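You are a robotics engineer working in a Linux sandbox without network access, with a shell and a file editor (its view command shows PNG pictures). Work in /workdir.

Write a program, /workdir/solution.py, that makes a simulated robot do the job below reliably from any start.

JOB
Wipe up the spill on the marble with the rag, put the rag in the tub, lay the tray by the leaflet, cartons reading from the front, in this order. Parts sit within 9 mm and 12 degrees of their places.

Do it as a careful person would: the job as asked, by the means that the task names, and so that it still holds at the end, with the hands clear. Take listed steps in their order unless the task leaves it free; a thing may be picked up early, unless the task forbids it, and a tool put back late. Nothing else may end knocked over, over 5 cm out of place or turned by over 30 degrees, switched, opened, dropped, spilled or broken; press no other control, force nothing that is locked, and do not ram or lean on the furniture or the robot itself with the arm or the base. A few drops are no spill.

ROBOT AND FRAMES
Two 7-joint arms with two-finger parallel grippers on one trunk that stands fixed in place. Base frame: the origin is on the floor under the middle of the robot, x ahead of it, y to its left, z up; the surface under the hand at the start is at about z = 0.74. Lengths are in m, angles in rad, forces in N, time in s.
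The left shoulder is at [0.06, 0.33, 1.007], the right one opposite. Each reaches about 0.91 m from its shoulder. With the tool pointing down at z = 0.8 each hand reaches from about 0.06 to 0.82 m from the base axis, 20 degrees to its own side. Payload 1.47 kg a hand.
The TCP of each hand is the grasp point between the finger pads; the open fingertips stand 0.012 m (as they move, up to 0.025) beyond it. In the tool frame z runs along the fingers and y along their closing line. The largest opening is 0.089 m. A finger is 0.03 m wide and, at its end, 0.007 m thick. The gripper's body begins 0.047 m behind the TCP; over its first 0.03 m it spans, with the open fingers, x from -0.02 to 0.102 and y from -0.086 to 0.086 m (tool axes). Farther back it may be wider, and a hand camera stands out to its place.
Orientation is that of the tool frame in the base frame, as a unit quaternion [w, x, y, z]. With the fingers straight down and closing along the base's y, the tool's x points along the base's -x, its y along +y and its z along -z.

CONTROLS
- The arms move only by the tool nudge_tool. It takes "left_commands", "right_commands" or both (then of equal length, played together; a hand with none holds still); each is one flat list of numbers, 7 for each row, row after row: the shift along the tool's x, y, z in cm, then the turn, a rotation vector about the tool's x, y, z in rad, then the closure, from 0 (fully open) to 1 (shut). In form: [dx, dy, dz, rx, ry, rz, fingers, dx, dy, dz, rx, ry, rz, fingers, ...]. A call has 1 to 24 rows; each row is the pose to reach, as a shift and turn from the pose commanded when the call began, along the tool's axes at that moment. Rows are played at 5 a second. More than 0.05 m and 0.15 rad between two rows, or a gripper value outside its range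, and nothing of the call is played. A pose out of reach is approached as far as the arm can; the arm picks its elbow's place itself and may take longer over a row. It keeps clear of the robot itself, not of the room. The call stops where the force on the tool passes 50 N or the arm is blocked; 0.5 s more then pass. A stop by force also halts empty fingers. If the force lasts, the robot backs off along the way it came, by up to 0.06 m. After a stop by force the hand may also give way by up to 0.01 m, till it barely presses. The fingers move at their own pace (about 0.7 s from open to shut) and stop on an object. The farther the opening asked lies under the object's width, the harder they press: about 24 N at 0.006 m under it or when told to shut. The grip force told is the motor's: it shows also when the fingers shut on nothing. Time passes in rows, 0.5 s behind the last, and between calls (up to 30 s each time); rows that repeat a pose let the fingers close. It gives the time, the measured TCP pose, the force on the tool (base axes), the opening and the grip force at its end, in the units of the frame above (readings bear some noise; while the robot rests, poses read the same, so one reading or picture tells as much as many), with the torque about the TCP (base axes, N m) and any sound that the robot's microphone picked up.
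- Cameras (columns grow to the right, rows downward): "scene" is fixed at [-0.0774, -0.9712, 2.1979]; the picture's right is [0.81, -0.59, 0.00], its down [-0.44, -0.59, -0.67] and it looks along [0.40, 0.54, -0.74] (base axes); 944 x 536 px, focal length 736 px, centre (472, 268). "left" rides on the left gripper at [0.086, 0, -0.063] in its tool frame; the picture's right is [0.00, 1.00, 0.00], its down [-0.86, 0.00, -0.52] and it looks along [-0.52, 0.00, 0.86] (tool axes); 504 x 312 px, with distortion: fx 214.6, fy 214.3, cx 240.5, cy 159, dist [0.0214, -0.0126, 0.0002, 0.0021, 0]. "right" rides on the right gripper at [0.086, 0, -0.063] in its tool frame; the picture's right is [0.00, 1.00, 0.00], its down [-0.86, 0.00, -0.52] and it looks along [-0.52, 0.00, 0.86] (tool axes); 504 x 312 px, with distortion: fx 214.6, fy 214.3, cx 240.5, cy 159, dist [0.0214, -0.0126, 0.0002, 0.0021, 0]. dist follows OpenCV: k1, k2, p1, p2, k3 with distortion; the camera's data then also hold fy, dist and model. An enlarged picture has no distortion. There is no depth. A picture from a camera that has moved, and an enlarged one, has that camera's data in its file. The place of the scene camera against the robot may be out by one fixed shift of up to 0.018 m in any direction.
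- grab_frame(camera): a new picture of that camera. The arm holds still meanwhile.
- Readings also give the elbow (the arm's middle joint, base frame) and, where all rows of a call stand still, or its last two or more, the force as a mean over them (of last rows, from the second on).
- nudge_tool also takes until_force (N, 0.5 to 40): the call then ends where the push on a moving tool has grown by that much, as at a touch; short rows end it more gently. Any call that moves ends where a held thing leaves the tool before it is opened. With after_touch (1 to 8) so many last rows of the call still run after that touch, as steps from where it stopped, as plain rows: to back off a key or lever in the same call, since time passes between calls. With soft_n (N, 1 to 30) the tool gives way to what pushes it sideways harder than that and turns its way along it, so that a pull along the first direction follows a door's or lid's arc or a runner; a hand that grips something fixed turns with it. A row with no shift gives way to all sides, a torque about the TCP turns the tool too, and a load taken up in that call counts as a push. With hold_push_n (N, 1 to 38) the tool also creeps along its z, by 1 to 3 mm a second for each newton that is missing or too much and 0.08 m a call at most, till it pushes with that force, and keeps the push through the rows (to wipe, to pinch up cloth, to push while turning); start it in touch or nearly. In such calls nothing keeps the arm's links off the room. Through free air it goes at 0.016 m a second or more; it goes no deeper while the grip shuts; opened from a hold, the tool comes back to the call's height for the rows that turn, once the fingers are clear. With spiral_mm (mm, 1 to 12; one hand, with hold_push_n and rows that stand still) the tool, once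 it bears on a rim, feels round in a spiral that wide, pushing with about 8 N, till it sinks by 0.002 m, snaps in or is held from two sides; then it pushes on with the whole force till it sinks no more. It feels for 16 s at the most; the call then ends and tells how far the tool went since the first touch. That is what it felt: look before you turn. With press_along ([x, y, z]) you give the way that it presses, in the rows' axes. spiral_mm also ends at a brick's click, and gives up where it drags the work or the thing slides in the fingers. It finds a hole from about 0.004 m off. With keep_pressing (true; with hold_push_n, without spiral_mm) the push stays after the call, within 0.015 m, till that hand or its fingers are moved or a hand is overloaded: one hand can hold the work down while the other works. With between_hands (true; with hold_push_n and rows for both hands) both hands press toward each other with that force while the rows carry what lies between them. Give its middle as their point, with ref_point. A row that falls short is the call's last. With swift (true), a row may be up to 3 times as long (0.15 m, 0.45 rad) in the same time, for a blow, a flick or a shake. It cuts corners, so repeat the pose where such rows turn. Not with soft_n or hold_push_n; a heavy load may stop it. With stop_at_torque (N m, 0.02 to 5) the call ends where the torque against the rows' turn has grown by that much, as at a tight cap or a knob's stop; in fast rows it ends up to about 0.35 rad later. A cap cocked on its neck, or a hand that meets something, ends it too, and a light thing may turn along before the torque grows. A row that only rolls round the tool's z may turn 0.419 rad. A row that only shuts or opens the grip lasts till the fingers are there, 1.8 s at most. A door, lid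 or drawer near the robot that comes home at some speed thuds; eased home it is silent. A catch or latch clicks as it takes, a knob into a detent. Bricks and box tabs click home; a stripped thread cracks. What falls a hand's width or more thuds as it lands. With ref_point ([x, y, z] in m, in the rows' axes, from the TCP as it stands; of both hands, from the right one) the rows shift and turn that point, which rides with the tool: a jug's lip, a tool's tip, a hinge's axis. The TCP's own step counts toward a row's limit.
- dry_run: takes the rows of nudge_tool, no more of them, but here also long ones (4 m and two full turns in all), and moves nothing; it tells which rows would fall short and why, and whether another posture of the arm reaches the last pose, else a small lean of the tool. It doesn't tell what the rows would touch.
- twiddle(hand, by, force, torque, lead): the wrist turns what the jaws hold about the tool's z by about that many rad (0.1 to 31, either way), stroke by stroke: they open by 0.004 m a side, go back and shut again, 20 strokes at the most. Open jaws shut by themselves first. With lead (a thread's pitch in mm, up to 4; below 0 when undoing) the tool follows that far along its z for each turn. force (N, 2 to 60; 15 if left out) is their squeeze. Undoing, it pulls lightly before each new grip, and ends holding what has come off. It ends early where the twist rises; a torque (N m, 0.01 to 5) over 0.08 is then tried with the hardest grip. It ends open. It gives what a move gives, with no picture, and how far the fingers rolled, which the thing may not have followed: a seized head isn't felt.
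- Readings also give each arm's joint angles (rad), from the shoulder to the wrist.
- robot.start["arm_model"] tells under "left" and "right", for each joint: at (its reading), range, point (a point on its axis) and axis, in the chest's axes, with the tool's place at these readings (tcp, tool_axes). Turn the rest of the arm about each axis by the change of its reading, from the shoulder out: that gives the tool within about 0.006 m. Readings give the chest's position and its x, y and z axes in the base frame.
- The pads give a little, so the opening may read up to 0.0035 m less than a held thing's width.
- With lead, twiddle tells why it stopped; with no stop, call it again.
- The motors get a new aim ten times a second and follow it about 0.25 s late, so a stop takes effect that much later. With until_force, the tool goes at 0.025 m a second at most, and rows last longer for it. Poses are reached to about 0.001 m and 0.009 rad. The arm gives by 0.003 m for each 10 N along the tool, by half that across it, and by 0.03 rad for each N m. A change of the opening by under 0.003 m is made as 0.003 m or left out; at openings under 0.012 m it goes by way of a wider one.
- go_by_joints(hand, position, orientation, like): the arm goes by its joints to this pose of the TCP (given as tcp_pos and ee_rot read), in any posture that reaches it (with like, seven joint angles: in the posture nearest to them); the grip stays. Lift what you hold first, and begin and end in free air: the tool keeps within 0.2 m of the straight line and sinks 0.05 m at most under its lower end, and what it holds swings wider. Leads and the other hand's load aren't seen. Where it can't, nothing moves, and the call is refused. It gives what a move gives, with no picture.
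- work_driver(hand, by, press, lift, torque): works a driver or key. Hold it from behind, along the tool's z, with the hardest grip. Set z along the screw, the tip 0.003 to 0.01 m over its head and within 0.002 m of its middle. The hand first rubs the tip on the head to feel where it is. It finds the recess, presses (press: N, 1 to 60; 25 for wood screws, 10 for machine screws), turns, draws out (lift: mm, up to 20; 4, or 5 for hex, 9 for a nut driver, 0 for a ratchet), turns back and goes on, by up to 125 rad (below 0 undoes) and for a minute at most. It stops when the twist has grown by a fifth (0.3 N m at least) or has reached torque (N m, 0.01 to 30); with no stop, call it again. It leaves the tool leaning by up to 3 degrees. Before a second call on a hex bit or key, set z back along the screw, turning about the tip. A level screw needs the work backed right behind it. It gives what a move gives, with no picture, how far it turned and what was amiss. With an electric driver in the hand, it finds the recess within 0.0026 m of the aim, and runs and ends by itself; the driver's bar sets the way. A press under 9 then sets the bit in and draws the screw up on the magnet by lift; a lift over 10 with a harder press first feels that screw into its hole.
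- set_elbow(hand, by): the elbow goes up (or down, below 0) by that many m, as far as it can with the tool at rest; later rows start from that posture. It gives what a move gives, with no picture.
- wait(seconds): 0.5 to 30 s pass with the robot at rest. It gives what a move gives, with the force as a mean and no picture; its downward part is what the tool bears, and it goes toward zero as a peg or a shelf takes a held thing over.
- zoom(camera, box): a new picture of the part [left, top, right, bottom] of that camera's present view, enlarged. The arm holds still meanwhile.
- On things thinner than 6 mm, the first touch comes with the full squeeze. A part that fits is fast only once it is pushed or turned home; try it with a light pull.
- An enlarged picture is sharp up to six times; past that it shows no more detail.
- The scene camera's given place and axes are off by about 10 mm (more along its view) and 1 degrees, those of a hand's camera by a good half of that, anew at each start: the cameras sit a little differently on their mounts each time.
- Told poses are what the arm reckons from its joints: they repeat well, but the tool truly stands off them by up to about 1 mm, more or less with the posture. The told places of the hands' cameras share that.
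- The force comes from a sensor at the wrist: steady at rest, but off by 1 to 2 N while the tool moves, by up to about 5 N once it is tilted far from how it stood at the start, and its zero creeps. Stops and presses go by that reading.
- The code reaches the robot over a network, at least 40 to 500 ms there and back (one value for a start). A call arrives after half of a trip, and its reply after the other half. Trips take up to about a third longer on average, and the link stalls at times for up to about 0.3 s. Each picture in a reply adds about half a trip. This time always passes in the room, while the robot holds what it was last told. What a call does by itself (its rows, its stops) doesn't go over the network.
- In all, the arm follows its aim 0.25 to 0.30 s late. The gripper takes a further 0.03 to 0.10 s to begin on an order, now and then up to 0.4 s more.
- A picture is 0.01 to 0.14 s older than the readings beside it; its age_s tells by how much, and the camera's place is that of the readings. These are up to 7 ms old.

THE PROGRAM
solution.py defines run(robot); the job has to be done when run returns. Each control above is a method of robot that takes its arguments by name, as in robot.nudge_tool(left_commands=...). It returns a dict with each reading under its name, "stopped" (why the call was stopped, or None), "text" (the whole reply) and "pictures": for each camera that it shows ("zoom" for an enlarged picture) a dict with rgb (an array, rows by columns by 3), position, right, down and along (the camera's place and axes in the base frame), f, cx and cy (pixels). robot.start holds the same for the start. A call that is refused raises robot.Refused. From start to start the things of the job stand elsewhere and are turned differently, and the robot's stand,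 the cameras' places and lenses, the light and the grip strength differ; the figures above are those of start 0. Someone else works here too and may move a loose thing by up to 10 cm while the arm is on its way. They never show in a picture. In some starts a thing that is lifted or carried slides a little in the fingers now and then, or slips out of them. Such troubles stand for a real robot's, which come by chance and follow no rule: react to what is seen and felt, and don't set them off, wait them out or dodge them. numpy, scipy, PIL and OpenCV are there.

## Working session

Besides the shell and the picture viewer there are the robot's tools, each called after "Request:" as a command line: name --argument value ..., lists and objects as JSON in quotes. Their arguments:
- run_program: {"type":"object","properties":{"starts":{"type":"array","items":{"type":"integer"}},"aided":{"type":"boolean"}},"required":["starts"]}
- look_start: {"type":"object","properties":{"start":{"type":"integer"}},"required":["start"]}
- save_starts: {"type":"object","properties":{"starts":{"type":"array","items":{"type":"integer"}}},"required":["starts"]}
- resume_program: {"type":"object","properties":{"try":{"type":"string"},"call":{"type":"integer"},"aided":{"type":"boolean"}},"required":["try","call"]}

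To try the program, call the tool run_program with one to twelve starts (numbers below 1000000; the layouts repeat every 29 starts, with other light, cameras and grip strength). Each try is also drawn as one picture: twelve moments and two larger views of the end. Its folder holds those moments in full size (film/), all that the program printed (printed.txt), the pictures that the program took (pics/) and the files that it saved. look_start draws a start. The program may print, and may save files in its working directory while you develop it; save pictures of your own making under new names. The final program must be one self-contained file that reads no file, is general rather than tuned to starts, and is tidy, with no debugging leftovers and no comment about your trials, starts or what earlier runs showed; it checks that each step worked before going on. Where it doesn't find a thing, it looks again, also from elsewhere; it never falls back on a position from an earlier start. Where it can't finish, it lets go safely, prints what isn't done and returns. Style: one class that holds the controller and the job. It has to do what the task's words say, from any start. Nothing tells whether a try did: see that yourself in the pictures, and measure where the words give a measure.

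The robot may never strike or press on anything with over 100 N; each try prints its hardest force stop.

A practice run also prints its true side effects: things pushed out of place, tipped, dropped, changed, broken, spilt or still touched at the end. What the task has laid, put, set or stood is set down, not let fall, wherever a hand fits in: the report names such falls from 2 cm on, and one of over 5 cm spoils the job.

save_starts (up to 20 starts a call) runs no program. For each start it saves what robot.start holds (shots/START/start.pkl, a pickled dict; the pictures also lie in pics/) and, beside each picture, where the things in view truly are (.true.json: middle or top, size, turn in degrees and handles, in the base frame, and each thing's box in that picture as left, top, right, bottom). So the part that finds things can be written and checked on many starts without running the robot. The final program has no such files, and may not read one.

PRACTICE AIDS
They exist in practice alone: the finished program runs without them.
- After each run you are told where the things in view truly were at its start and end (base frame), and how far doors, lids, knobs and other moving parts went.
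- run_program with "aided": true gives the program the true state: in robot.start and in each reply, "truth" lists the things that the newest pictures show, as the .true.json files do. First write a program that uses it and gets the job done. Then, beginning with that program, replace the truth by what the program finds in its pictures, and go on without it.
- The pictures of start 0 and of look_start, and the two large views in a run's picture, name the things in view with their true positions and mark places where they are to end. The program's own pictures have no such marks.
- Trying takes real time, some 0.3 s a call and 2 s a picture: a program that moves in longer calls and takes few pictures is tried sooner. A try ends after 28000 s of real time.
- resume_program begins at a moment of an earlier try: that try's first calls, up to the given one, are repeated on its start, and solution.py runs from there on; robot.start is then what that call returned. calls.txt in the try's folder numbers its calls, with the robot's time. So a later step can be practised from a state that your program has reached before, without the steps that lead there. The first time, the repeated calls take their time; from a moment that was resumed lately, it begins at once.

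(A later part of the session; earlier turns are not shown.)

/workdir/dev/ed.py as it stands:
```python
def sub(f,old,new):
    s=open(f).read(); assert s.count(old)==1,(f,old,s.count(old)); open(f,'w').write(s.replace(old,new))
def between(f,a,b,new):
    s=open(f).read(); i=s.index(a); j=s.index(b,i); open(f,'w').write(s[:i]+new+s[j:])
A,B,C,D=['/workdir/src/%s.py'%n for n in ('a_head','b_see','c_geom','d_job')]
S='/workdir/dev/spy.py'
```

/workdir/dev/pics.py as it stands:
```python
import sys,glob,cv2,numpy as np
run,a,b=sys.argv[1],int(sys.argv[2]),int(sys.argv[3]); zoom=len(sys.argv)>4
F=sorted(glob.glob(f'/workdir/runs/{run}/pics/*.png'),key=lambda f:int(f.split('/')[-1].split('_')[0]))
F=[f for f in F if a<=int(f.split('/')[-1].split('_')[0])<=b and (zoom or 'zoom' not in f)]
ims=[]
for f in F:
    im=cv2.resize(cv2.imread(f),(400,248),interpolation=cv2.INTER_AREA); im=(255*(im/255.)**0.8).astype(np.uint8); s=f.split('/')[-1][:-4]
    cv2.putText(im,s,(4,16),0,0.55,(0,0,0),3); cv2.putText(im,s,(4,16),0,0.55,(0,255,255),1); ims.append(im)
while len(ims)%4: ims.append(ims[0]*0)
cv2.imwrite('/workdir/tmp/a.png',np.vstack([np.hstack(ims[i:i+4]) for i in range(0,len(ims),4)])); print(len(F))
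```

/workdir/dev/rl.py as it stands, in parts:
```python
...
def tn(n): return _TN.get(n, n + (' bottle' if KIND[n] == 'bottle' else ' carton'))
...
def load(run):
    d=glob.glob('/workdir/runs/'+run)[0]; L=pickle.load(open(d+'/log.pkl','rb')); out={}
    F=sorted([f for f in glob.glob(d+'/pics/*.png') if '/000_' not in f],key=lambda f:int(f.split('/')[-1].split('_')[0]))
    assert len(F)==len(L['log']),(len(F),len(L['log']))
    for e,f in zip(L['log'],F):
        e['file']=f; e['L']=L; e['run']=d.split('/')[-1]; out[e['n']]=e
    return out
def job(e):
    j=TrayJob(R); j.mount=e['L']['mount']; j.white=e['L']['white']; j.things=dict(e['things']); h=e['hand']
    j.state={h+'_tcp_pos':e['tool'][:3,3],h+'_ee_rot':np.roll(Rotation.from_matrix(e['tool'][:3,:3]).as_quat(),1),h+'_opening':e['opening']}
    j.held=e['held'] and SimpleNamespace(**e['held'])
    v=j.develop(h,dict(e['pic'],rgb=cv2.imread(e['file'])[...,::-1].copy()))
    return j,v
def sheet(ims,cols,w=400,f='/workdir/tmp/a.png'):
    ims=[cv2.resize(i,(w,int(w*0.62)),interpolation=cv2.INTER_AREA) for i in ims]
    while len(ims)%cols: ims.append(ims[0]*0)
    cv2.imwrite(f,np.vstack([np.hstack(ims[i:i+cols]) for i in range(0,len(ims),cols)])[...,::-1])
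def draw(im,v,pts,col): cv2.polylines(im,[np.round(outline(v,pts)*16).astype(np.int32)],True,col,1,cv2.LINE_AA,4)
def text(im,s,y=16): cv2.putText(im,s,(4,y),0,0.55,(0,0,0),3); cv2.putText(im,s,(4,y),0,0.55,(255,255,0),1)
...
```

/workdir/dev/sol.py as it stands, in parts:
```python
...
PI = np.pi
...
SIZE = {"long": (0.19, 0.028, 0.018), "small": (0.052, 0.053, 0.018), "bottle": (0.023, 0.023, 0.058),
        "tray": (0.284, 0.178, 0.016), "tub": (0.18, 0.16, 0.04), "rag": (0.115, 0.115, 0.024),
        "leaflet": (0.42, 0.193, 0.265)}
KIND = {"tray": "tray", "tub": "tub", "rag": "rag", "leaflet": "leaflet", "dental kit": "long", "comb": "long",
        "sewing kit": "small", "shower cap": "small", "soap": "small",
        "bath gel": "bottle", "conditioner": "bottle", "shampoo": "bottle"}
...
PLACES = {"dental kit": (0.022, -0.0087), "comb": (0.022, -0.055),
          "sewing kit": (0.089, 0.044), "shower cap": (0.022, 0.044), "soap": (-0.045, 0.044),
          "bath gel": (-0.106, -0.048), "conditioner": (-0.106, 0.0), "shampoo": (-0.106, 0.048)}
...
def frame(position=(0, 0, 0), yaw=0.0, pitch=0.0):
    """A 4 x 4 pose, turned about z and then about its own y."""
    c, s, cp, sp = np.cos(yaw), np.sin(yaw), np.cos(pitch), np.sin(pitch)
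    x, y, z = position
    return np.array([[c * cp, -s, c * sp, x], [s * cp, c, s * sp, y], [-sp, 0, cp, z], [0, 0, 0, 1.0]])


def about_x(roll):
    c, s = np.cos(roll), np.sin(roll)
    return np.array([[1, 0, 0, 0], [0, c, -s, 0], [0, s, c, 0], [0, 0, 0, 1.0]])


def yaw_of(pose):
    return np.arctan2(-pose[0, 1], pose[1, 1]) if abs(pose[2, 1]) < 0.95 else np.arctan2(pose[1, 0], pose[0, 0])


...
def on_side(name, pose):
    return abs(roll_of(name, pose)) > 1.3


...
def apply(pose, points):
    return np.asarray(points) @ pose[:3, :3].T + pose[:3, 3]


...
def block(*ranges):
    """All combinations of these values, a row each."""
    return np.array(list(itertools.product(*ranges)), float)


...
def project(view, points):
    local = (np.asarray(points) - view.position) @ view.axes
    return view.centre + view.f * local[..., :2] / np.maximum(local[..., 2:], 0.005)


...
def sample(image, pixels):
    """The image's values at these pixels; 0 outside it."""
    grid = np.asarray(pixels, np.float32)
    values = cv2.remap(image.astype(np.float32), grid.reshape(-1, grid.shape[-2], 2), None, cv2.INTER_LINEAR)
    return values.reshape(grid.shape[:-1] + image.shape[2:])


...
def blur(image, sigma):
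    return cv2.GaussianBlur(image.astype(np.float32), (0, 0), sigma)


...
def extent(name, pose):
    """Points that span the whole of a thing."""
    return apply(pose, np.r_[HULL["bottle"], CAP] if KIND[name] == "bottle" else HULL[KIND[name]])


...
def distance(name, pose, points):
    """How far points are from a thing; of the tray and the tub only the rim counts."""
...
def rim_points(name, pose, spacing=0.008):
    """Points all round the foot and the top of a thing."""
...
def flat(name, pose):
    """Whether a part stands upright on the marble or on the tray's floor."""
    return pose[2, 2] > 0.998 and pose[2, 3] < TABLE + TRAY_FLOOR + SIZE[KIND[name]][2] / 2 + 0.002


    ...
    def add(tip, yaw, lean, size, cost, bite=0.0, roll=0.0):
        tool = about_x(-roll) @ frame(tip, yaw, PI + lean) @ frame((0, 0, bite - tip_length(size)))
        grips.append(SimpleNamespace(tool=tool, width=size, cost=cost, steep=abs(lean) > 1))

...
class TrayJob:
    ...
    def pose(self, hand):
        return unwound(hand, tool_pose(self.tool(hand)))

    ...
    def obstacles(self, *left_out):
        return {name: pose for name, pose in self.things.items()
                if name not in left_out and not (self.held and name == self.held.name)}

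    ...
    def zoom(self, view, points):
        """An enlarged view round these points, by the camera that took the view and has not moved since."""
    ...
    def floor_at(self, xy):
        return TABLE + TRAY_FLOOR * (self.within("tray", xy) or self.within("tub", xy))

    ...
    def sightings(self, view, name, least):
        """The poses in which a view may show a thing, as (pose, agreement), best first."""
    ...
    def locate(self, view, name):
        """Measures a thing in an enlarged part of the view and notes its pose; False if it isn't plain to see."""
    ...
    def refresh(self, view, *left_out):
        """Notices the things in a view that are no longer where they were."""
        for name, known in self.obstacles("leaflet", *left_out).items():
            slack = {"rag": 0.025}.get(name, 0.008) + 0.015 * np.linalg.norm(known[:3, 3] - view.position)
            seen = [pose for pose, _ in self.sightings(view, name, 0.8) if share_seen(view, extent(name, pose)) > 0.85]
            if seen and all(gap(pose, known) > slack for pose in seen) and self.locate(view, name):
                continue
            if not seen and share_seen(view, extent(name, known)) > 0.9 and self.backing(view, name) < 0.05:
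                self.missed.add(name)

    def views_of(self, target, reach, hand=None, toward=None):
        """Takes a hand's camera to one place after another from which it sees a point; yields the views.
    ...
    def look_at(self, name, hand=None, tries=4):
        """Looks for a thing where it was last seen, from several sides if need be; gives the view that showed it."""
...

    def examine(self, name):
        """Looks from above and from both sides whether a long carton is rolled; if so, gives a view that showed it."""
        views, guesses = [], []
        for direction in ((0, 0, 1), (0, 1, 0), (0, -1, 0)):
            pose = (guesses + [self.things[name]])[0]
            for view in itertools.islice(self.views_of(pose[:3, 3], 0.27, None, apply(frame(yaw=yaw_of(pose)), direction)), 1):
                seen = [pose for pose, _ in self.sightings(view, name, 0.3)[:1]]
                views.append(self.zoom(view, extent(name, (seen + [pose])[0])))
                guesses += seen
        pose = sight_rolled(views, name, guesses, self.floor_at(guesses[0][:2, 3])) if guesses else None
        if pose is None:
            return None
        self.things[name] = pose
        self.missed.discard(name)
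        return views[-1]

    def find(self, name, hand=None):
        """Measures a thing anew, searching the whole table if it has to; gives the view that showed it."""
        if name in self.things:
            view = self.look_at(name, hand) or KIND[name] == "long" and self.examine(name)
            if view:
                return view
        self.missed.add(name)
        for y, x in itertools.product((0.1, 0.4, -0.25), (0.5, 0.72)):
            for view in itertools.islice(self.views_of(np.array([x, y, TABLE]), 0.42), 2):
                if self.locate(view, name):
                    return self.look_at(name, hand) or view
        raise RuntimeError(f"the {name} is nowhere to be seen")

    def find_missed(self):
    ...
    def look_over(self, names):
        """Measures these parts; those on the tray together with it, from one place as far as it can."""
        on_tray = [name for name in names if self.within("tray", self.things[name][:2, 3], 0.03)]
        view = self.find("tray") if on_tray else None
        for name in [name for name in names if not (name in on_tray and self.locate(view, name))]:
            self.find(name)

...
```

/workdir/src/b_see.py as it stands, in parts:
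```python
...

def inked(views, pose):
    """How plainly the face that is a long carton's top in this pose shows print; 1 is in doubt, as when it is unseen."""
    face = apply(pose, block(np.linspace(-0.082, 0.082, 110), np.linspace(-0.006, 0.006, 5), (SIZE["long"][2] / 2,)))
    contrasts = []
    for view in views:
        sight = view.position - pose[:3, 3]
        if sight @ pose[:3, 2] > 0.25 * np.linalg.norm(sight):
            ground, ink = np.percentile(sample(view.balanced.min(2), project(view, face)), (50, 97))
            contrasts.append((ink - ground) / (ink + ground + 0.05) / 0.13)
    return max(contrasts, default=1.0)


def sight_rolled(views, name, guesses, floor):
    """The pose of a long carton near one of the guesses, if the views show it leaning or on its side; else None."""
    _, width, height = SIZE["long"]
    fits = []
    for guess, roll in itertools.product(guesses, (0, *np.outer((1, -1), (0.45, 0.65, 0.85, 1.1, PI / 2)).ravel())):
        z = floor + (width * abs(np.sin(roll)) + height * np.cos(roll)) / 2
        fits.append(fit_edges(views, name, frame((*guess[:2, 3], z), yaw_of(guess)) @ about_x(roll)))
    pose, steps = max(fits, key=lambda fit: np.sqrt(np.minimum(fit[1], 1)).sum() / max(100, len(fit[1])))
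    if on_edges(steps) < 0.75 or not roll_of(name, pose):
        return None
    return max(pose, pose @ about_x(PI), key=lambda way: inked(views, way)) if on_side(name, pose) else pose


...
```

Request:
run_program --starts '[2,3,4,7,16,23]' --aided true

```text
start 2: the program ran to its end; ended at 553 s after 320 calls; force stops 0; side effects: none; picture: runs/039_start2/film.png
truly, at the start (base frame, m): rag middle [0.558, -0.352, 0.751], its own corners [[0.521, -0.287, 0.743], [0.513, -0.304, 0.745], [0.494, -0.304, 0.743], [0.511, -0.291, 0.758]], 30% lying open; tub top [0.728, -0.4, 0.744], turned -90.0 degrees; guest tray middle [0.599, 0.081, 0.748], turned -90.0 degrees; dental kit carton middle [0.451, 0.293, 0.749], turned -97.0 degrees; comb carton middle [0.548, 0.388, 0.749], turned -71.0 degrees; soap carton middle [0.737, 0.453, 0.749], turned -77.0 degrees; shower cap carton middle [0.673, 0.265, 0.749], turned -90.0 degrees; sewing kit carton middle [0.657, 0.336, 0.749], turned -89.0 degrees; shampoo bottle middle [0.501, -0.261, 0.769], turned -94.0 degrees; conditioner bottle middle [0.625, -0.179, 0.769], turned 114.0 degrees; bath gel bottle middle [0.683, -0.264, 0.769], turned 76.0 degrees
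truly, at the end (base frame, m): rag middle [0.558, -0.352, 0.751], its own corners [[0.521, -0.287, 0.743], [0.513, -0.304, 0.745], [0.494, -0.304, 0.743], [0.511, -0.291, 0.758]], 30% lying open; tub top [0.728, -0.4, 0.744], turned -90.0 degrees; guest tray middle [0.599, 0.081, 0.748], turned -90.0 degrees; dental kit carton middle [0.591, 0.057, 0.752], turned -90.0 degrees; comb carton middle [0.545, 0.058, 0.752], turned -90.0 degrees; soap carton middle [0.737, 0.453, 0.749], turned -77.0 degrees; shower cap carton middle [0.673, 0.265, 0.749], turned -90.0 degrees; sewing kit carton middle [0.657, 0.336, 0.749], turned -89.0 degrees; shampoo bottle middle [0.501, -0.261, 0.769], turned -94.0 degrees; conditioner bottle middle [0.625, -0.179, 0.769], turned 114.0 degrees; bath gel bottle middle [0.683, -0.264, 0.769], turned 76.0 degrees
done: finding the things
done: wiping up the spill
done: putting the rag in the tub
DROPPED dental kit -0.085 -0.005
EX 90/90 TIP DROPPED dental kit -0.085 -0.003
EX -90/90 TIP DROPPED dental kit 0.085 -0.008
EX -90/90 EX -90/90 TIP done: laying the tray
TRUE -90.0 dental 2,1 0 t0 | comb 1,1 0 t0 | sewing -344,14 1 t0 | shower -206,30 0 t0 | soap -327,94 13 t0 | bath g 451,132  t0 | condit 366,26  t0 | shampo 448,-146  t0
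NEAR ['81:looks dental 4 FAIL', '146:looks dental 4 FAIL', '211:looks dental 4 FAIL', '222:notthere dental', '238:looks dental 4 FAIL'] cal [np.float64(0.19), np.float64(0.27)] calls 320 pics 128 sim 553.3 real 606

start 3: the program ran to its end; ended at 508 s after 294 calls; force stops 0; side effects: none; picture: runs/039_start3/film.png
truly, at the start (base frame, m): rag middle [0.558, -0.302, 0.751], its own corners [[0.521, -0.237, 0.743], [0.513, -0.254, 0.745], [0.494, -0.254, 0.743], [0.511, -0.241, 0.758]], 30% lying open; tub top [0.728, -0.35, 0.744], turned -90.0 degrees; guest tray middle [0.597, 0.093, 0.748], turned -83.0 degrees; dental kit carton middle [0.471, 0.381, 0.749], turned -59.0 degrees; comb carton middle [0.579, 0.367, 0.749], turned -98.0 degrees; soap carton middle [0.731, 0.482, 0.749], turned -115.0 degrees; shower cap carton middle [0.655, 0.3, 0.749], turned -109.0 degrees; sewing kit carton middle [0.683, 0.403, 0.749], turned -86.0 degrees; shampoo bottle middle [0.647, -0.139, 0.769], turned 106.0 degrees; conditioner bottle middle [0.696, -0.135, 0.769], turned -108.0 degrees; bath gel bottle middle [0.816, -0.188, 0.769], turned 80.0 degrees
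truly, at the end (base frame, m): rag middle [0.558, -0.302, 0.751], its own corners [[0.521, -0.237, 0.743], [0.513, -0.254, 0.745], [0.494, -0.254, 0.743], [0.511, -0.241, 0.758]], 30% lying open; guest tray middle [0.597, 0.093, 0.748], turned -83.0 degrees; dental kit carton middle [0.592, 0.069, 0.752], turned -83.0 degrees; comb carton middle [0.545, 0.065, 0.752], turned -83.0 degrees; soap carton middle [0.731, 0.482, 0.749], turned -115.0 degrees; shower cap carton middle [0.655, 0.3, 0.749], turned -109.0 degrees; sewing kit carton middle [0.683, 0.403, 0.749], turned -86.0 degrees; shampoo bottle middle [0.647, -0.139, 0.769], turned 106.0 degrees; conditioner bottle middle [0.696, -0.135, 0.769], turned -108.0 degrees; bath gel bottle middle [0.816, -0.188, 0.769], turned 80.0 degrees
done: finding the things
done: wiping up the spill
done: putting the rag in the tub
DROPPED comb -0.085 -0.005
EX -90/90 TIP DROPPED comb 0.085 -0.003
EX -90/90 TIP DROPPED comb -0.023 -0.011
EX 90/90 TIP done: laying the tray
TRUE -83.0 dental 1,1 0 t0 | comb -1,-0 0 t0 | sewing -386,79 -3 t0 | shower -220,39 -26 t0 | soap -325,136 -32 t0 | bath g 412,231  t0 | condit 344,70  t0 | shampo 342,-27  t0
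NEAR ['98:looks comb 4 FAIL', '161:looks comb 4 FAIL', '224:looks comb 4 FAIL', '263:notthere comb'] cal [np.float64(0.18), np.float64(0.27)] calls 294 pics 120 sim 507.6 real 505

start 4: the program ran to its end; ended at 411 s after 234 calls; force stops 0; side effects: none; picture: runs/039_start4/film.png
truly, at the start (base frame, m): rag middle [0.558, -0.302, 0.751], its own corners [[0.521, -0.237, 0.743], [0.513, -0.254, 0.745], [0.494, -0.254, 0.743], [0.511, -0.241, 0.758]], 30% lying open; tub top [0.728, -0.35, 0.744], turned -90.0 degrees; guest tray middle [0.612, 0.095, 0.748], turned -86.0 degrees; dental kit carton middle [0.403, 0.386, 0.749], turned -54.0 degrees; comb carton middle [0.527, 0.386, 0.749], turned -77.0 degrees; soap carton middle [0.7, 0.536, 0.749], turned -30.0 degrees; shower cap carton middle [0.618, 0.334, 0.749], turned 43.0 degrees; sewing kit carton middle [0.684, 0.443, 0.749], turned -93.0 degrees; shampoo bottle middle [0.659, -0.111, 0.769], turned 172.0 degrees; conditioner bottle middle [0.744, 0.084, 0.769], turned 124.0 degrees; bath gel bottle middle [0.749, -0.114, 0.769], turned -141.0 degrees
truly, at the end (base frame, m): rag middle [0.558, -0.302, 0.751], its own corners [[0.521, -0.237, 0.743], [0.513, -0.254, 0.745], [0.494, -0.254, 0.743], [0.511, -0.241, 0.758]], 30% lying open; tub top [0.728, -0.35, 0.744], turned -90.0 degrees; guest tray middle [0.612, 0.095, 0.748], turned -86.0 degrees; dental kit carton middle [0.605, 0.074, 0.752], turned -87.0 degrees; comb carton middle [0.559, 0.069, 0.752], turned -86.0 degrees; soap carton middle [0.7, 0.536, 0.749], turned -30.0 degrees; shower cap carton middle [0.618, 0.334, 0.749], turned 43.0 degrees; sewing kit carton middle [0.684, 0.443,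 0.749], turned -93.0 degrees; shampoo bottle middle [0.659, -0.111, 0.769], turned 172.0 degrees; conditioner bottle middle [0.744, 0.084, 0.769], turned 124.0 degrees; bath gel bottle middle [0.749, -0.114, 0.769], turned -141.0 degrees
done: finding the things
done: wiping up the spill
done: putting the rag in the tub
DROPPED dental kit -0.085 0.010
EX 90/90 TIP the right hand found no way to [0.69 0.09 0.81]
DROPPED dental kit -0.085 0.010
EX 90/90 TIP done: laying the tray
TRUE -86.0 dental -2,0 -1 t0 | comb 0,0 0 t0 | sewing -431,52 -7 t0 | shower -260,-21 129 t0 | soap -389,75 56 t0 | bath g 324,170  t0 | condit 126,131  t0 | shampo 315,-15  t0
NEAR ['77:looks dental 4 FAIL', '155:looks dental 4 FAIL'] cal [np.float64(0.17), np.float64(0.21)] calls 234 pics 92 sim 411.3 real 415

start 7: the program ran to its end; ended at 257 s after 146 calls; force stops 0; side effects: none; picture: runs/039_start7/film.png
truly, at the start (base frame, m): rag middle [0.558, -0.302, 0.751], its own corners [[0.521, -0.237, 0.743], [0.513, -0.254, 0.745], [0.494, -0.254, 0.743], [0.511, -0.241, 0.758]], 30% lying open; tub top [0.745, -0.251, 0.744], turned 86.0 degrees; guest tray middle [0.596, 0.087, 0.748], turned -87.0 degrees; dental kit carton middle [0.429, 0.394, 0.749], turned -78.0 degrees; comb carton middle [0.556, 0.367, 0.749], turned -77.0 degrees; soap carton middle [0.739, 0.483, 0.749], turned -117.0 degrees; shower cap carton middle [0.678, 0.31, 0.749], turned -114.0 degrees; sewing kit carton middle [0.661, 0.398, 0.749], turned -88.0 degrees; shampoo bottle middle [0.781, -0.106, 0.769], turned -161.0 degrees; conditioner bottle middle [0.752, 0.224, 0.769], turned -48.0 degrees; bath gel bottle middle [0.727, -0.091, 0.769], turned 63.0 degrees
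truly, at the end (base frame, m): rag middle [0.558, -0.302, 0.751], its own corners [[0.521, -0.237, 0.743], [0.513, -0.254, 0.745], [0.494, -0.254, 0.743], [0.511, -0.241, 0.758]], 30% lying open; guest tray middle [0.596, 0.087, 0.748], turned -87.0 degrees; dental kit carton middle [0.587, 0.065, 0.752], turned -87.0 degrees; comb carton middle [0.579, 0.077, 0.77], turned -86.0 degrees; soap carton middle [0.739, 0.483, 0.749], turned -117.0 degrees; shower cap carton middle [0.678, 0.31, 0.749], turned -114.0 degrees; sewing kit carton middle [0.661, 0.398, 0.749], turned -88.0 degrees; shampoo bottle middle [0.781, -0.106, 0.769], turned -161.0 degrees; conditioner bottle middle [0.752, 0.224, 0.769], turned -48.0 degrees; bath gel bottle middle [0.727, -0.091, 0.769], turned 63.0 degrees
done: finding the things
done: wiping up the spill
done: putting the rag in the tub
DROPPED comb -0.023 0.005
EX None/0 stopped, because the dental kit is nowhere to be seen; not done: laying the tray
TRUE -87.0 dental -1,-1 0 t0 | comb -13,37 1 t0 | sewing -396,37 -1 t0 | shower -240,50 -27 t0 | soap -343,120 -30 t0 | bath g 291,170  t0 | condit -23,163  t0 | shampo 308,127  t0
NEAR ['101:looks dental 4 FAIL'] cal [np.float64(0.18), np.float64(0.24)] calls 146 pics 71 sim 256.4 real 259

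start 16: the program ran to its end; ended at 189 s after 126 calls; force stops 0; side effects: none; picture: runs/039_start16/film.png
truly, at the start (base frame, m): rag middle [0.558, -0.352, 0.751], its own corners [[0.521, -0.287, 0.743], [0.513, -0.304, 0.745], [0.494, -0.304, 0.743], [0.511, -0.291, 0.758]], 30% lying open; tub top [0.728, -0.4, 0.744], turned -90.0 degrees; guest tray middle [0.599, 0.049, 0.748], turned -106.0 degrees; dental kit carton middle [0.476, 0.365, 0.749], turned -82.0 degrees; comb carton middle [0.571, 0.384, 0.749], turned -110.0 degrees; soap carton middle [0.76, 0.331, 0.749], turned 179.0 degrees; shower cap carton middle [0.674, 0.263, 0.749], turned -88.0 degrees; sewing kit carton middle [0.669, 0.359, 0.749], turned -84.0 degrees; shampoo bottle middle [0.495, -0.176, 0.769], turned -155.0 degrees; conditioner bottle middle [0.756, -0.02, 0.769], turned 16.0 degrees; bath gel bottle middle [0.744, -0.27, 0.769], turned -112.0 degrees
truly, at the end (base frame, m): 
done: finding the things
done: wiping up the spill
done: putting the rag in the tub
DROPPED dental kit -0.085 -0.008
EX None/1 stopped, because the dental kit is nowhere to be seen; not done: laying the tray
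TRUE -106.0 dental -4,-86 0 t1 | comb -336,-64 -4 t0 | sewing -406,-62 22 t0 | shower -248,-31 18 t0 | soap -270,33 -75 t0 | bath g 373,275  t0 | condit 129,170  t0 | shampo 351,-86  t0
NEAR ['84:looks dental 4 FAIL'] cal [np.float64(0.16), np.float64(0.22)] calls 126 pics 67 sim 188.8 real 196

start 23: the program ran to its end; ended at 322 s after 182 calls; force stops 0; side effects: none; picture: runs/039_start23/film.png
truly, at the start (base frame, m): rag middle [0.558, -0.302, 0.751], its own corners [[0.521, -0.237, 0.743], [0.513, -0.254, 0.745], [0.494, -0.254, 0.743], [0.511, -0.241, 0.758]], 30% lying open; tub top [0.728, -0.35, 0.744], turned -90.0 degrees; guest tray middle [0.57, 0.121, 0.748], turned -88.0 degrees; dental kit carton middle [0.428, 0.407, 0.749], turned -111.0 degrees; comb carton middle [0.541, 0.424, 0.749], turned -89.0 degrees; soap carton middle [0.775, 0.485, 0.749], turned -77.0 degrees; shower cap carton middle [0.714, 0.201, 0.749], turned -77.0 degrees; sewing kit carton middle [0.675, 0.404, 0.749], turned -137.0 degrees; shampoo bottle middle [0.583, -0.133, 0.769], turned -122.0 degrees; conditioner bottle middle [0.792, 0.222, 0.769], turned -8.0 degrees; bath gel bottle middle [0.791, -0.207, 0.769], turned 95.0 degrees; tub middle [0.728, -0.35, 0.76], turned -90.0 degrees
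truly, at the end (base frame, m): rag middle [0.558, -0.302, 0.751], its own corners [[0.521, -0.237, 0.743], [0.513, -0.254, 0.745], [0.494, -0.254, 0.743], [0.511, -0.241, 0.758]], 30% lying open; guest tray middle [0.57, 0.121, 0.748], turned -88.0 degrees; dental kit carton middle [0.563, 0.098, 0.752], turned -87.0 degrees; comb carton middle [0.462, 0.376, 0.749], turned 3.0 degrees; soap carton middle [0.775, 0.485, 0.749], turned -77.0 degrees; shower cap carton middle [0.714, 0.201, 0.749], turned -77.0 degrees; sewing kit carton middle [0.675, 0.404, 0.749], turned -137.0 degrees; shampoo bottle middle [0.583, -0.133, 0.769], turned -122.0 degrees; conditioner bottle middle [0.792, 0.222, 0.769], turned -8.0 degrees
done: finding the things
done: wiping up the spill
done: putting the rag in the tub
DROPPED comb -0.023 -0.010
EX 90/90 TIP EX None/180 stopped, because the comb is nowhere to be seen; not done: laying the tray
TRUE -88.0 dental 1,1 1 t0 | comb -281,-44 91 t180 | sewing -368,71 -49 t0 | shower -97,103 11 t0 | soap -312,174 11 t0 | bath g 442,257  t0 | condit 13,225  t0 | shampo 360,-44  t0
NEAR ['99:looks comb 4 FAIL', '138:looks comb 4 FAIL'] cal [np.float64(0.23), np.float64(0.22)] calls 182 pics 86 sim 321.9 real 308
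```

```bash
cd /workdir && sed -n 38,70p runs/039_start16/spy.txt | cut -c1-200; PYTHONPATH=dev:$PYTHONPATH python dev/pics.py 039_start16 58 100 z
```

```text
[53 81s r87]   locate left dental kit at [0.475 0.366] err [-0.6  0.9] 0.4 tilt 0
[53 81s r87] pick dental kit left [ 0.473  0.381  0.771  1.718 -0.   ] -> [ 0.587  0.047  0.774  1.292 -0.   ] cost 0.2
[60 93s r97]   picked True 0.0271 [0.468, 0.243, -0.564, 2.44, 0.274, 0.508, -1.747]
[62 98s r102] ROLLDROP dental kit -0.085 -0.008
[64 100s r104]   release dental kit [ 0.506  0.074  0.841  1.294 -0.   ]
[66 103s r107]  find tray 
[70 108s r113]   locate left dental kit NO
[71 108s r114]   locate left tray at [0.597 0.049] err [-1.5 -0.2] 0.2 tilt 0
[72 108s r115]   locate left dental kit NO
[72 108s r115]  find dental kit missed
[75 112s r119]   locate left dental kit NO
[78 116s r123]   locate left dental kit NO
[81 122s r129]   locate left dental kit NO
[84 126s r134]   locate left dental kit NO
[84 126s r134] NEAR looks dental 4 FAIL
[93 138s r150]   EXAMINE dental kit NO {'name': 'dental kit carton', 'centre': [0.503, 0.058, 0.787], 'size': [0.19, 0.028, 0.018], 'yaw': -106.0, 'tilt': 1, 'foot_top_z': [0.777, 0.796]}
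[97 145s r155]   locate left dental kit NO
[100 149s r158]   locate left dental kit NO
[102 152s r161]   locate left dental kit NO
[104 155s r164]   locate left dental kit NO
[107 158s r167]   locate left dental kit NO
[110 161s r171]   locate left dental kit NO
[112 165s r175]   locate left dental kit NO
[114 168s r177]   locate left dental kit NO
[118 174s r183]   locate right dental kit NO
[120 178s r186]   locate right dental kit NO
[123 182s r190]   locate right dental kit NO
[125 185s r194]   locate right dental kit NO
15
```

View /workdir/tmp/a.png

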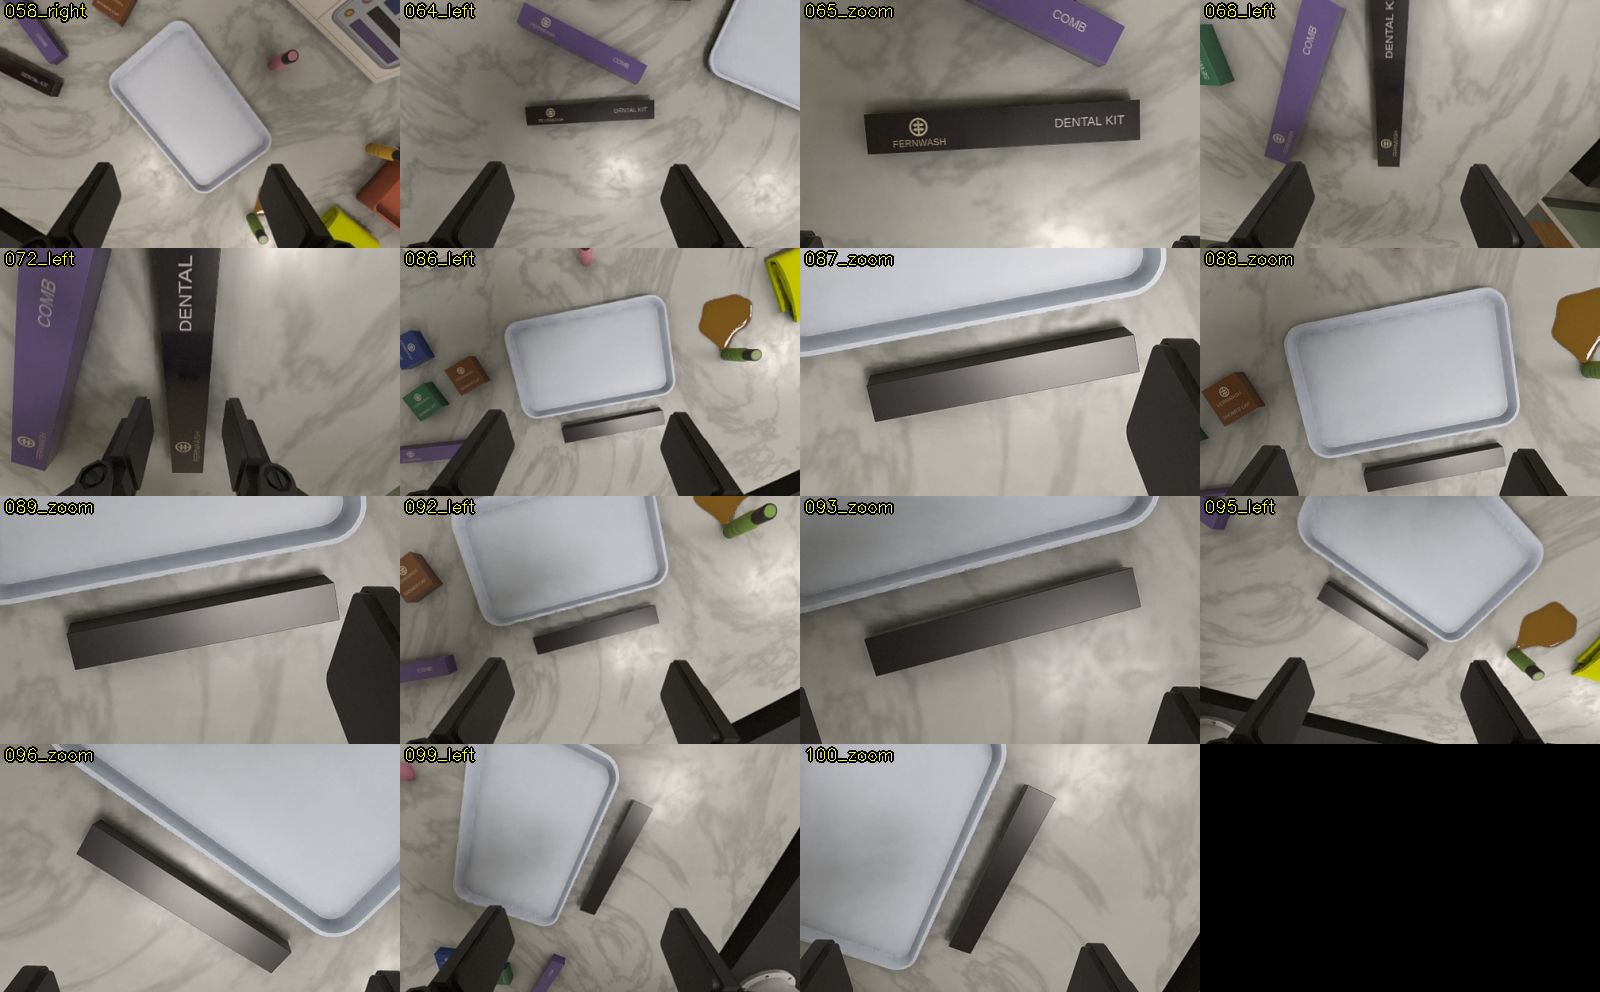

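```bash
cd /workdir && cat > tmp/s3.py <<'E'
from rl import *
import os,re
ims=[]
for d in sorted(glob.glob('/workdir/runs/039_*')):
    E=load(os.path.basename(d)); ns=sorted(E); groups=[]
    for n in ns:
        if 'examine' in E[n]['where'] and 'zoom' in E[n]['file']:
            if groups and n-groups[-1][-1]<9: groups[-1].append(n)
            else: groups.append([n])
    for g in groups:
        nxt=[n for n in ns if n>g[-1]][0]
        for name in ('comb','dental kit'):
            p=E[nxt]['things'][name]
            if on_side(name,p) and E[g[-1]]['truth'][tn(name)]['tilt']==90:
                V=[job(E[n])[1] for n in g]
                el=[round(np.degrees(np.arcsin((v.position-p[:3,3])@p[:3,2]/np.linalg.norm(v.position-p[:3,3])))) for v in V]
                print(d[-7:],g,name,el,'%.2f %.2f'%(inked(V,p),inked(V,p@about_x(PI))))
                if '23' in d[-2:] or len(ims)<5:
                    for v in V:
                        im=(255*(v.rgb/255.)**0.7).astype(np.uint8); draw(im,v,extent(name,p),(255,0,0)); text(im,d[-7:]); ims.append(im)
sheet(ims,3,w=560)
E
PYTHONPATH=dev:$PYTHONPATH python tmp/s3.py
```

```text
_start2 [84, 87, 90] dental kit [-9, -22, 19] 1.09 0.64
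_start2 [149, 152, 155] dental kit [-9, -22, 20] 1.27 0.55
_start2 [214, 217, 220] dental kit [-9, 34, -24] 2.53 0.42
_start2 [241, 244, 248] dental kit [-4, 35, -24] 2.48 0.48
start23 [102, 105, 109] comb [7, -21, 23] 1.01 1.00
_start3 [101, 104, 107] comb [-8, 23, -20] 1.53 0.63
_start3 [164, 167, 170] comb [-8, 33, -22] 1.40 0.42
_start3 [227, 232, 236] comb [-8, 34, -19] 1.56 0.86
_start4 [80, 86, 89] dental kit [-2, -31, 22] 2.23 0.32
_start4 [158, 161, 165] dental kit [-1, -28, 22] 2.20 0.51
```

View /workdir/tmp/a.png

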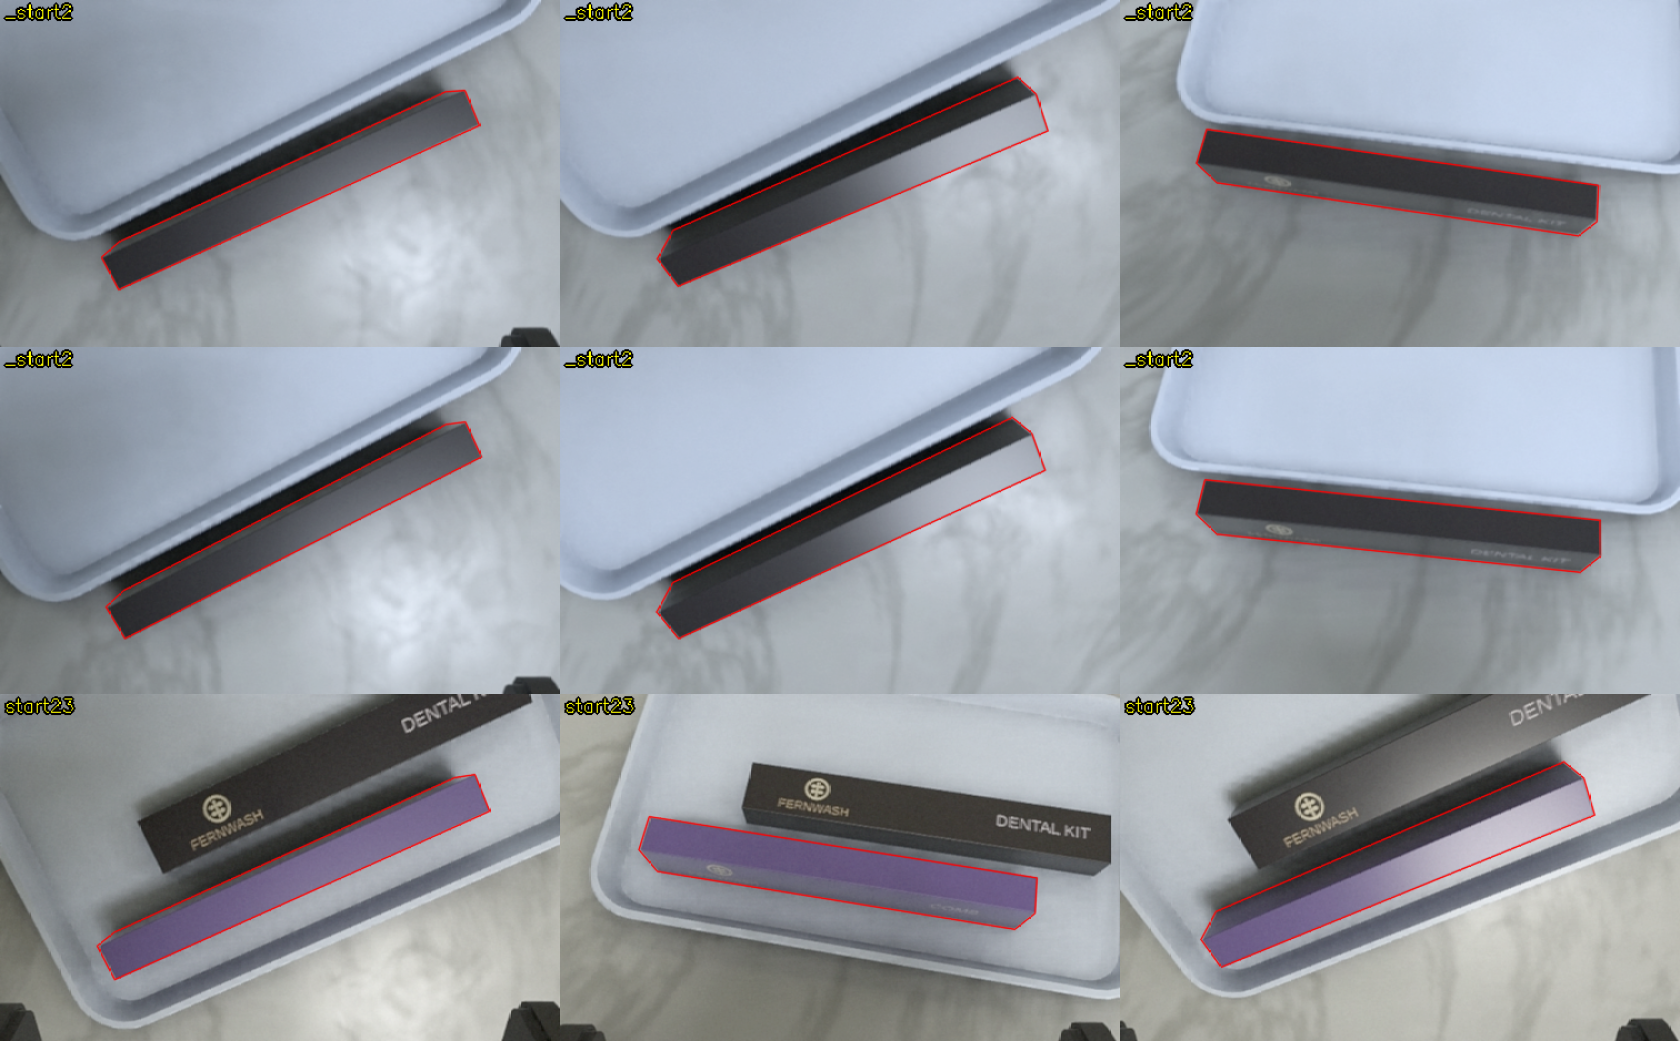

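```bash
cd /workdir && python - <<'E'
import sys; sys.path.insert(0,'dev')
from ed import *
between(B,'def inked(','def sight_rolled',
'''def inked(views, pose):
    """How much more detail the top of a long carton in this pose shows near its ends, where the print is, than in its
    middle; 1.6, which leaves it in doubt, if that face isn't seen."""
    along = np.linspace(-0.084, 0.084, 113)
    face = apply(pose, block(along, np.linspace(-0.003, 0.008, 5), (SIZE["long"][2] / 2,))).reshape(-1, 5, 3)
    ratios = []
    for view in views:
        sight = view.position - pose[:3, 3]
        if sight @ pose[:3, 2] > 0.25 * np.linalg.norm(sight):
            level = sample(view.logarithm.min(2), project(view, face))
            detail = (level - cv2.blur(level, (1, 11))) ** 2 + 0.002 ** 2
            ratios.append(np.sqrt(detail[abs(along) > 0.045].mean() / detail[abs(along) < 0.035].mean()))
    return max(ratios, default=1.6)


''')
sub(B,'np.linspace(-0.003, 0.008, 5)','np.linspace(-0.006, 0.006, 5)')
E
./mk.sh roll 700;  PYTHONPATH=dev:$PYTHONPATH python tmp/s3.py
```

```text
  259 src/a_head.py   368 src/b_see.py   259 src/c_geom.py   948 src/d_job.py  1834 total _start2 [84, 87, 90] dental kit [-9, -22, 19] 2.77 1.45
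_start2 [149, 152, 155] dental kit [-9, -22, 20] 2.90 1.38
_start2 [214, 217, 220] dental kit [-9, 34, -24] 4.20 1.51
_start2 [241, 244, 248] dental kit [-4, 35, -24] 4.32 1.37
start23 [102, 105, 109] comb [7, -21, 23] 1.08 3.71
_start3 [101, 104, 107] comb [-8, 23, -20] 3.22 1.13
_start3 [164, 167, 170] comb [-8, 33, -22] 8.62 1.34
_start3 [227, 232, 236] comb [-8, 34, -19] 6.37 1.45
_start4 [80, 86, 89] dental kit [-2, -31, 22] 3.21 0.97
_start4 [158, 161, 165] dental kit [-1, -28, 22] 3.00 0.98
```

```bash
cd /workdir && python - <<'E'
import sys; sys.path.insert(0,'dev')
from ed import *
sub(B,'''    """How much more detail the top of a long carton in this pose shows near its ends, where the print is, than in its
    middle; 1.6, which leaves it in doubt, if that face isn't seen."""''','''    """How many times the detail near the ends of a long carton's top, where the print is, exceeds that in its middle.

    If that face isn't seen it is 2, which lies between a blank face and a printed one."""''')
sub(B,'default=1.6','default=2.0')
between(D,'    def examine(self, name):','        self.missed.add(name)\n        for y, x',
'''    def examine(self, name):
        """Looks from above and from both sides whether a long carton is rolled; if so, notes its pose."""
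        views, guesses = [], []
        for direction in ((0, 0, 1), (0, 1, 0), (0, -1, 0)):
            pose = (guesses + [self.things[name]])[0]
            toward = apply(frame(yaw=yaw_of(pose)), direction)
            for view in itertools.islice(self.views_of(pose[:3, 3], 0.27, toward=toward), 1):
                seen = [sighting[0] for sighting in self.sightings(view, name, 0.3)[:1]]
                views.append(self.zoom(view, extent(name, (seen + [pose])[0])))
                guesses += seen
        pose = sight_rolled(views, name, guesses, self.floor_at(guesses[0][:2, 3])) if guesses else None
        if pose is not None:
            self.things[name] = pose
        return pose is not None

    def covered(self, name):
        """Whether a part was seen to lie on top of this one."""
        return any(other in PLACES and other not in self.missed and not flat(other, pose)
                   and distance(name, self.things[name], rim_points(other, pose)).min() < 0.003
                   for other, pose in self.obstacles(name).items())

    def find(self, name, hand=None):
        """Measures a thing anew, searching the whole table if it has to; gives the view that showed it, if one did."""
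        if name in self.things:
            view = self.look_at(name, hand)
            if view or name in PLACES and self.covered(name) or KIND[name] == "long" and self.examine(name):
                self.missed.discard(name)
                return view
''')
sub(D,'''        for name in [name for name in names if not (name in on_tray and self.locate(view, name))]:
''','''        for name in reversed([name for name in names if not (name in on_tray and self.locate(view, name))]):
''')
E
./mk.sh lay 700; grep -n -B3 -A14 "slipped" runs/031_start306/printed.txt | head; sed -n 160,200p runs/031_start306/calls.txt | tr '\n' ';'
```

```text
  259 src/a_head.py   369 src/b_see.py   259 src/c_geom.py   954 src/d_job.py  1841 total 2-done: wiping up the spill
3-done: putting the rag in the tub
4-the dental kit is in its place
5:the comb slipped out of the hand
6-stopped, because the comb is nowhere to be seen; not done: laying the tray
160 244.8 s zoom;161 249.4 s nudge_tool;162 249.5 s grab_frame;163 250.0 s zoom;164 253.1 s nudge_tool;165 253.2 s grab_frame;166 254.0 s zoom;167 256.4 s nudge_tool;168 256.4 s grab_frame;169 256.6 s zoom;170 259.6 s nudge_tool;171 259.7 s grab_frame;172 260.0 s zoom;173 262.8 s nudge_tool;174 262.9 s grab_frame;175 263.2 s zoom;176 265.5 s nudge_tool;177 265.6 s grab_frame;178 266.1 s zoom;179 268.8 s nudge_tool;180 270.0 s nudge_tool;181 270.1 s grab_frame;182 270.3 s zoom;183 273.3 s nudge_tool;184 273.4 s grab_frame;185 273.7 s zoom;186 277.0 s nudge_tool;187 277.1 s grab_frame;188 279.3 s nudge_tool;189 279.4 s grab_frame;190 282.9 s nudge_tool;191 285.4 s nudge_tool;192 285.5 s grab_frame;193 288.5 s nudge_tool;194 288.6 s grab_frame;195 291.8 s nudge_tool;196 293.0 s nudge_tool;197 293.1 s grab_frame;198 295.6 s nudge_tool;199 295.7 s grab_frame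;200 299.6 s nudge_tool;
```

Request:
resume_program --try "031_start306" --call 179 --aided true

```text
start 306: the program ran to its end; ended at 708 s after 293 calls; force stops 0; side effects: none; picture: runs/040_start306/film.png
truly, at the start (base frame, m): rag middle [0.558, -0.352, 0.751], its own corners [[0.521, -0.287, 0.743], [0.513, -0.304, 0.745], [0.494, -0.304, 0.743], [0.511, -0.291, 0.758]], 30% lying open; tub top [0.728, -0.4, 0.744], turned -90.0 degrees; guest tray middle [0.599, 0.049, 0.748], turned -106.0 degrees; dental kit carton middle [0.476, 0.365, 0.749], turned -82.0 degrees; comb carton middle [0.571, 0.384, 0.749], turned -110.0 degrees; soap carton middle [0.76, 0.331, 0.749], turned 179.0 degrees; shower cap carton middle [0.674, 0.263, 0.749], turned -88.0 degrees; sewing kit carton middle [0.669, 0.359, 0.749], turned -84.0 degrees; shampoo bottle middle [0.495, -0.176, 0.769], turned -155.0 degrees; conditioner bottle middle [0.756, -0.02, 0.769], turned 16.0 degrees; bath gel bottle middle [0.744, -0.27, 0.769], turned -112.0 degrees
truly, at the end (base frame, m): rag middle [0.731, -0.405, 0.763], its own corners [[0.701, -0.371, 0.747], [0.691, -0.367, 0.748], [0.669, -0.365, 0.747], [0.685, -0.352, 0.756]], 24% lying open; tub top [0.728, -0.4, 0.744], turned -90.0 degrees; guest tray middle [0.599, 0.049, 0.748], turned -106.0 degrees; dental kit carton middle [0.584, 0.032, 0.752], turned -106.0 degrees; comb carton middle [0.539, 0.042, 0.752], turned -106.0 degrees; soap carton middle [0.652, 0.081, 0.752], turned -106.0 degrees; shower cap carton middle [0.636, 0.015, 0.752], turned -106.0 degrees; sewing kit carton middle [0.617, -0.049, 0.752], turned -106.0 degrees; shampoo bottle middle [0.675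, 0.139, 0.772], turned -162.0 degrees; conditioner bottle middle [0.628, 0.154, 0.772], turned 89.0 degrees; bath gel bottle middle [0.581, 0.165, 0.772], turned -58.0 degrees
EX -37/35 done: finding the things
done: wiping up the spill
done: putting the rag in the tub
the dental kit is in its place
roll 37/35 DRAG comb True
EX 90/90 TIP the comb is in its place
the sewing kit is in its place
the shower cap is in its place
the soap is in its place
the bath gel is in its place
the conditioner is in its place
the shampoo is in its place
done: laying the tray
TRUE -106.0 dental -2,-1 0 t0 | comb 1,-1 0 t0 | sewing 0,0 0 t0 | shower 0,1 0 t0 | soap -0,-2 0 t0 | bath g -1,-1  t0 | condit -3,-1  t0 | shampo -1,0  t0
NEAR ['47:looks comb 4 FAIL', '93:looks comb 4 FAIL'] cal [np.float64(0.21), np.float64(0.17)] calls 293 pics 120 sim 708.0 real 431
```

```bash
cd /workdir && sed -n '/def plan_drag/,/def still_there/p' dev/fallback_031.py; grep -n -A12 "DRAG" runs/040_start306/spy.txt | cut -c1-180
```

```text
    def plan_drag(self, name):
        """How to draw a part into the open with the fingertips on its top: (hand, tool pose, shift), or None."""
        pose, things = self.things[name], self.obstacles(name)
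        top = (*pose[:2, 3], extent(name, pose)[:, 2].max())
        for reach, angle in block((0.015, 0.03, 0.05), yaw_of(pose) + np.arange(8) * PI / 4):
            track = np.linspace((0, 0, 0), (reach * np.cos(angle), reach * np.sin(angle), 0), 6)[:, None]
            room = clearance(rim_points(name, pose, 0.004) + track, things)
            if room.min() < min(room[0] - 0.001, 0.003) or not self.approachable(name, frame(track[-1, 0]) @ pose):
                continue
            for lean, hand, yaw in itertools.product((0, 0.25, 0.45, 0.65), SIDE, PI + np.array([0, 0.8, -0.8])):
                tool = frame(top, yaw, PI + lean) @ frame((0.015 * (lean > 0), 0, -tip_length(0)))
                tools = np.array([frame(shift) @ tool for shift in (*track[:, 0], (0, 0, 0.09))])
                if strain(hand, tools).max() < 1 and clearance(carried(tools, gripper_points(0)), things).min() > 0.004:
                    return hand, tool_pose(tool), np.r_[track[-1, 0], 0, 0]
        return None

    def drag_free(self, name):
        """Draws a part that lies wedged in to where it can be gripped; False if there is no need or no way."""
        pose = self.things[name]
        level = lying(pose) if KIND[name] == "bottle" else flat(name, pose)
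        plan = level and not self.approachable(name, pose) and self.plan_drag(name)
        if not plan:
            return False
        hand, press, shift = plan
        self.travel(hand, raised(press, 0.09))
        if self.still_there(hand, name) is not None:
            self.jaws(hand, 0.0)
            self.glide(hand, [raised(press, 0.012)], step=0.02)
            if self.lower(hand, raised(press, -0.006), step=0.0015):
                press = raised(self.pose(hand), -0.001)
                self.play(hand, [press] + between(press, press + shift, 0.004))
            self.rise(hand, 0.09)
        self.look_over([name])
        self.unmoved = name if gap(self.things[name], pose) < 0.004 else None
        return True

    def still_there(self, hand, name):
51:[73 374s r113] DRAG comb ('left', array([ 0.554,  0.229,  0.796,  3.142, -0.   ]), array([-0.014,  0.006, -0.003,  0.   ,  0.   ]))
52-[78 383s r119]   touch 5.6 above aim z 0.7953 [0.6, 0.2, 0.4]
53-[80 387s r123]  find comb 
54-[84 390s r128]   locate left comb NO
55-[87 394s r132]   locate left comb NO
56-[90 400s r138]   locate left comb NO
57-[93 404s r143]   locate left comb NO
58-[93 404s r143] NEAR looks comb 4 FAIL
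59-[102 414s r156]   EXAMINE comb 90 at [0.535 0.237] err [-0.9  0.4] -0.2 tilt 90 LYING PROPPED z 0.754/0.754 tilt 90
60-[102 414s r157] pick comb left [ 0.535  0.237  0.782  1.132 -0.   ] -> [ 0.4    0.2    0.782  2.703 -0.   ] cost 0.3
61-[109 429s r165]   picked True 0.0175 [0.424, 0.351, -0.23, 2.192, 0.138, 0.606, -1.92]
62-[114 439s r174]   touch 7.8 above aim z 0.7820 [0.3, 0.4, 0.1]
63-[114 439s r174] TIP [0.4 0.2] [0.614, 0.037, -0.246, 2.632, 0.023, 0.475, -0.089]
```

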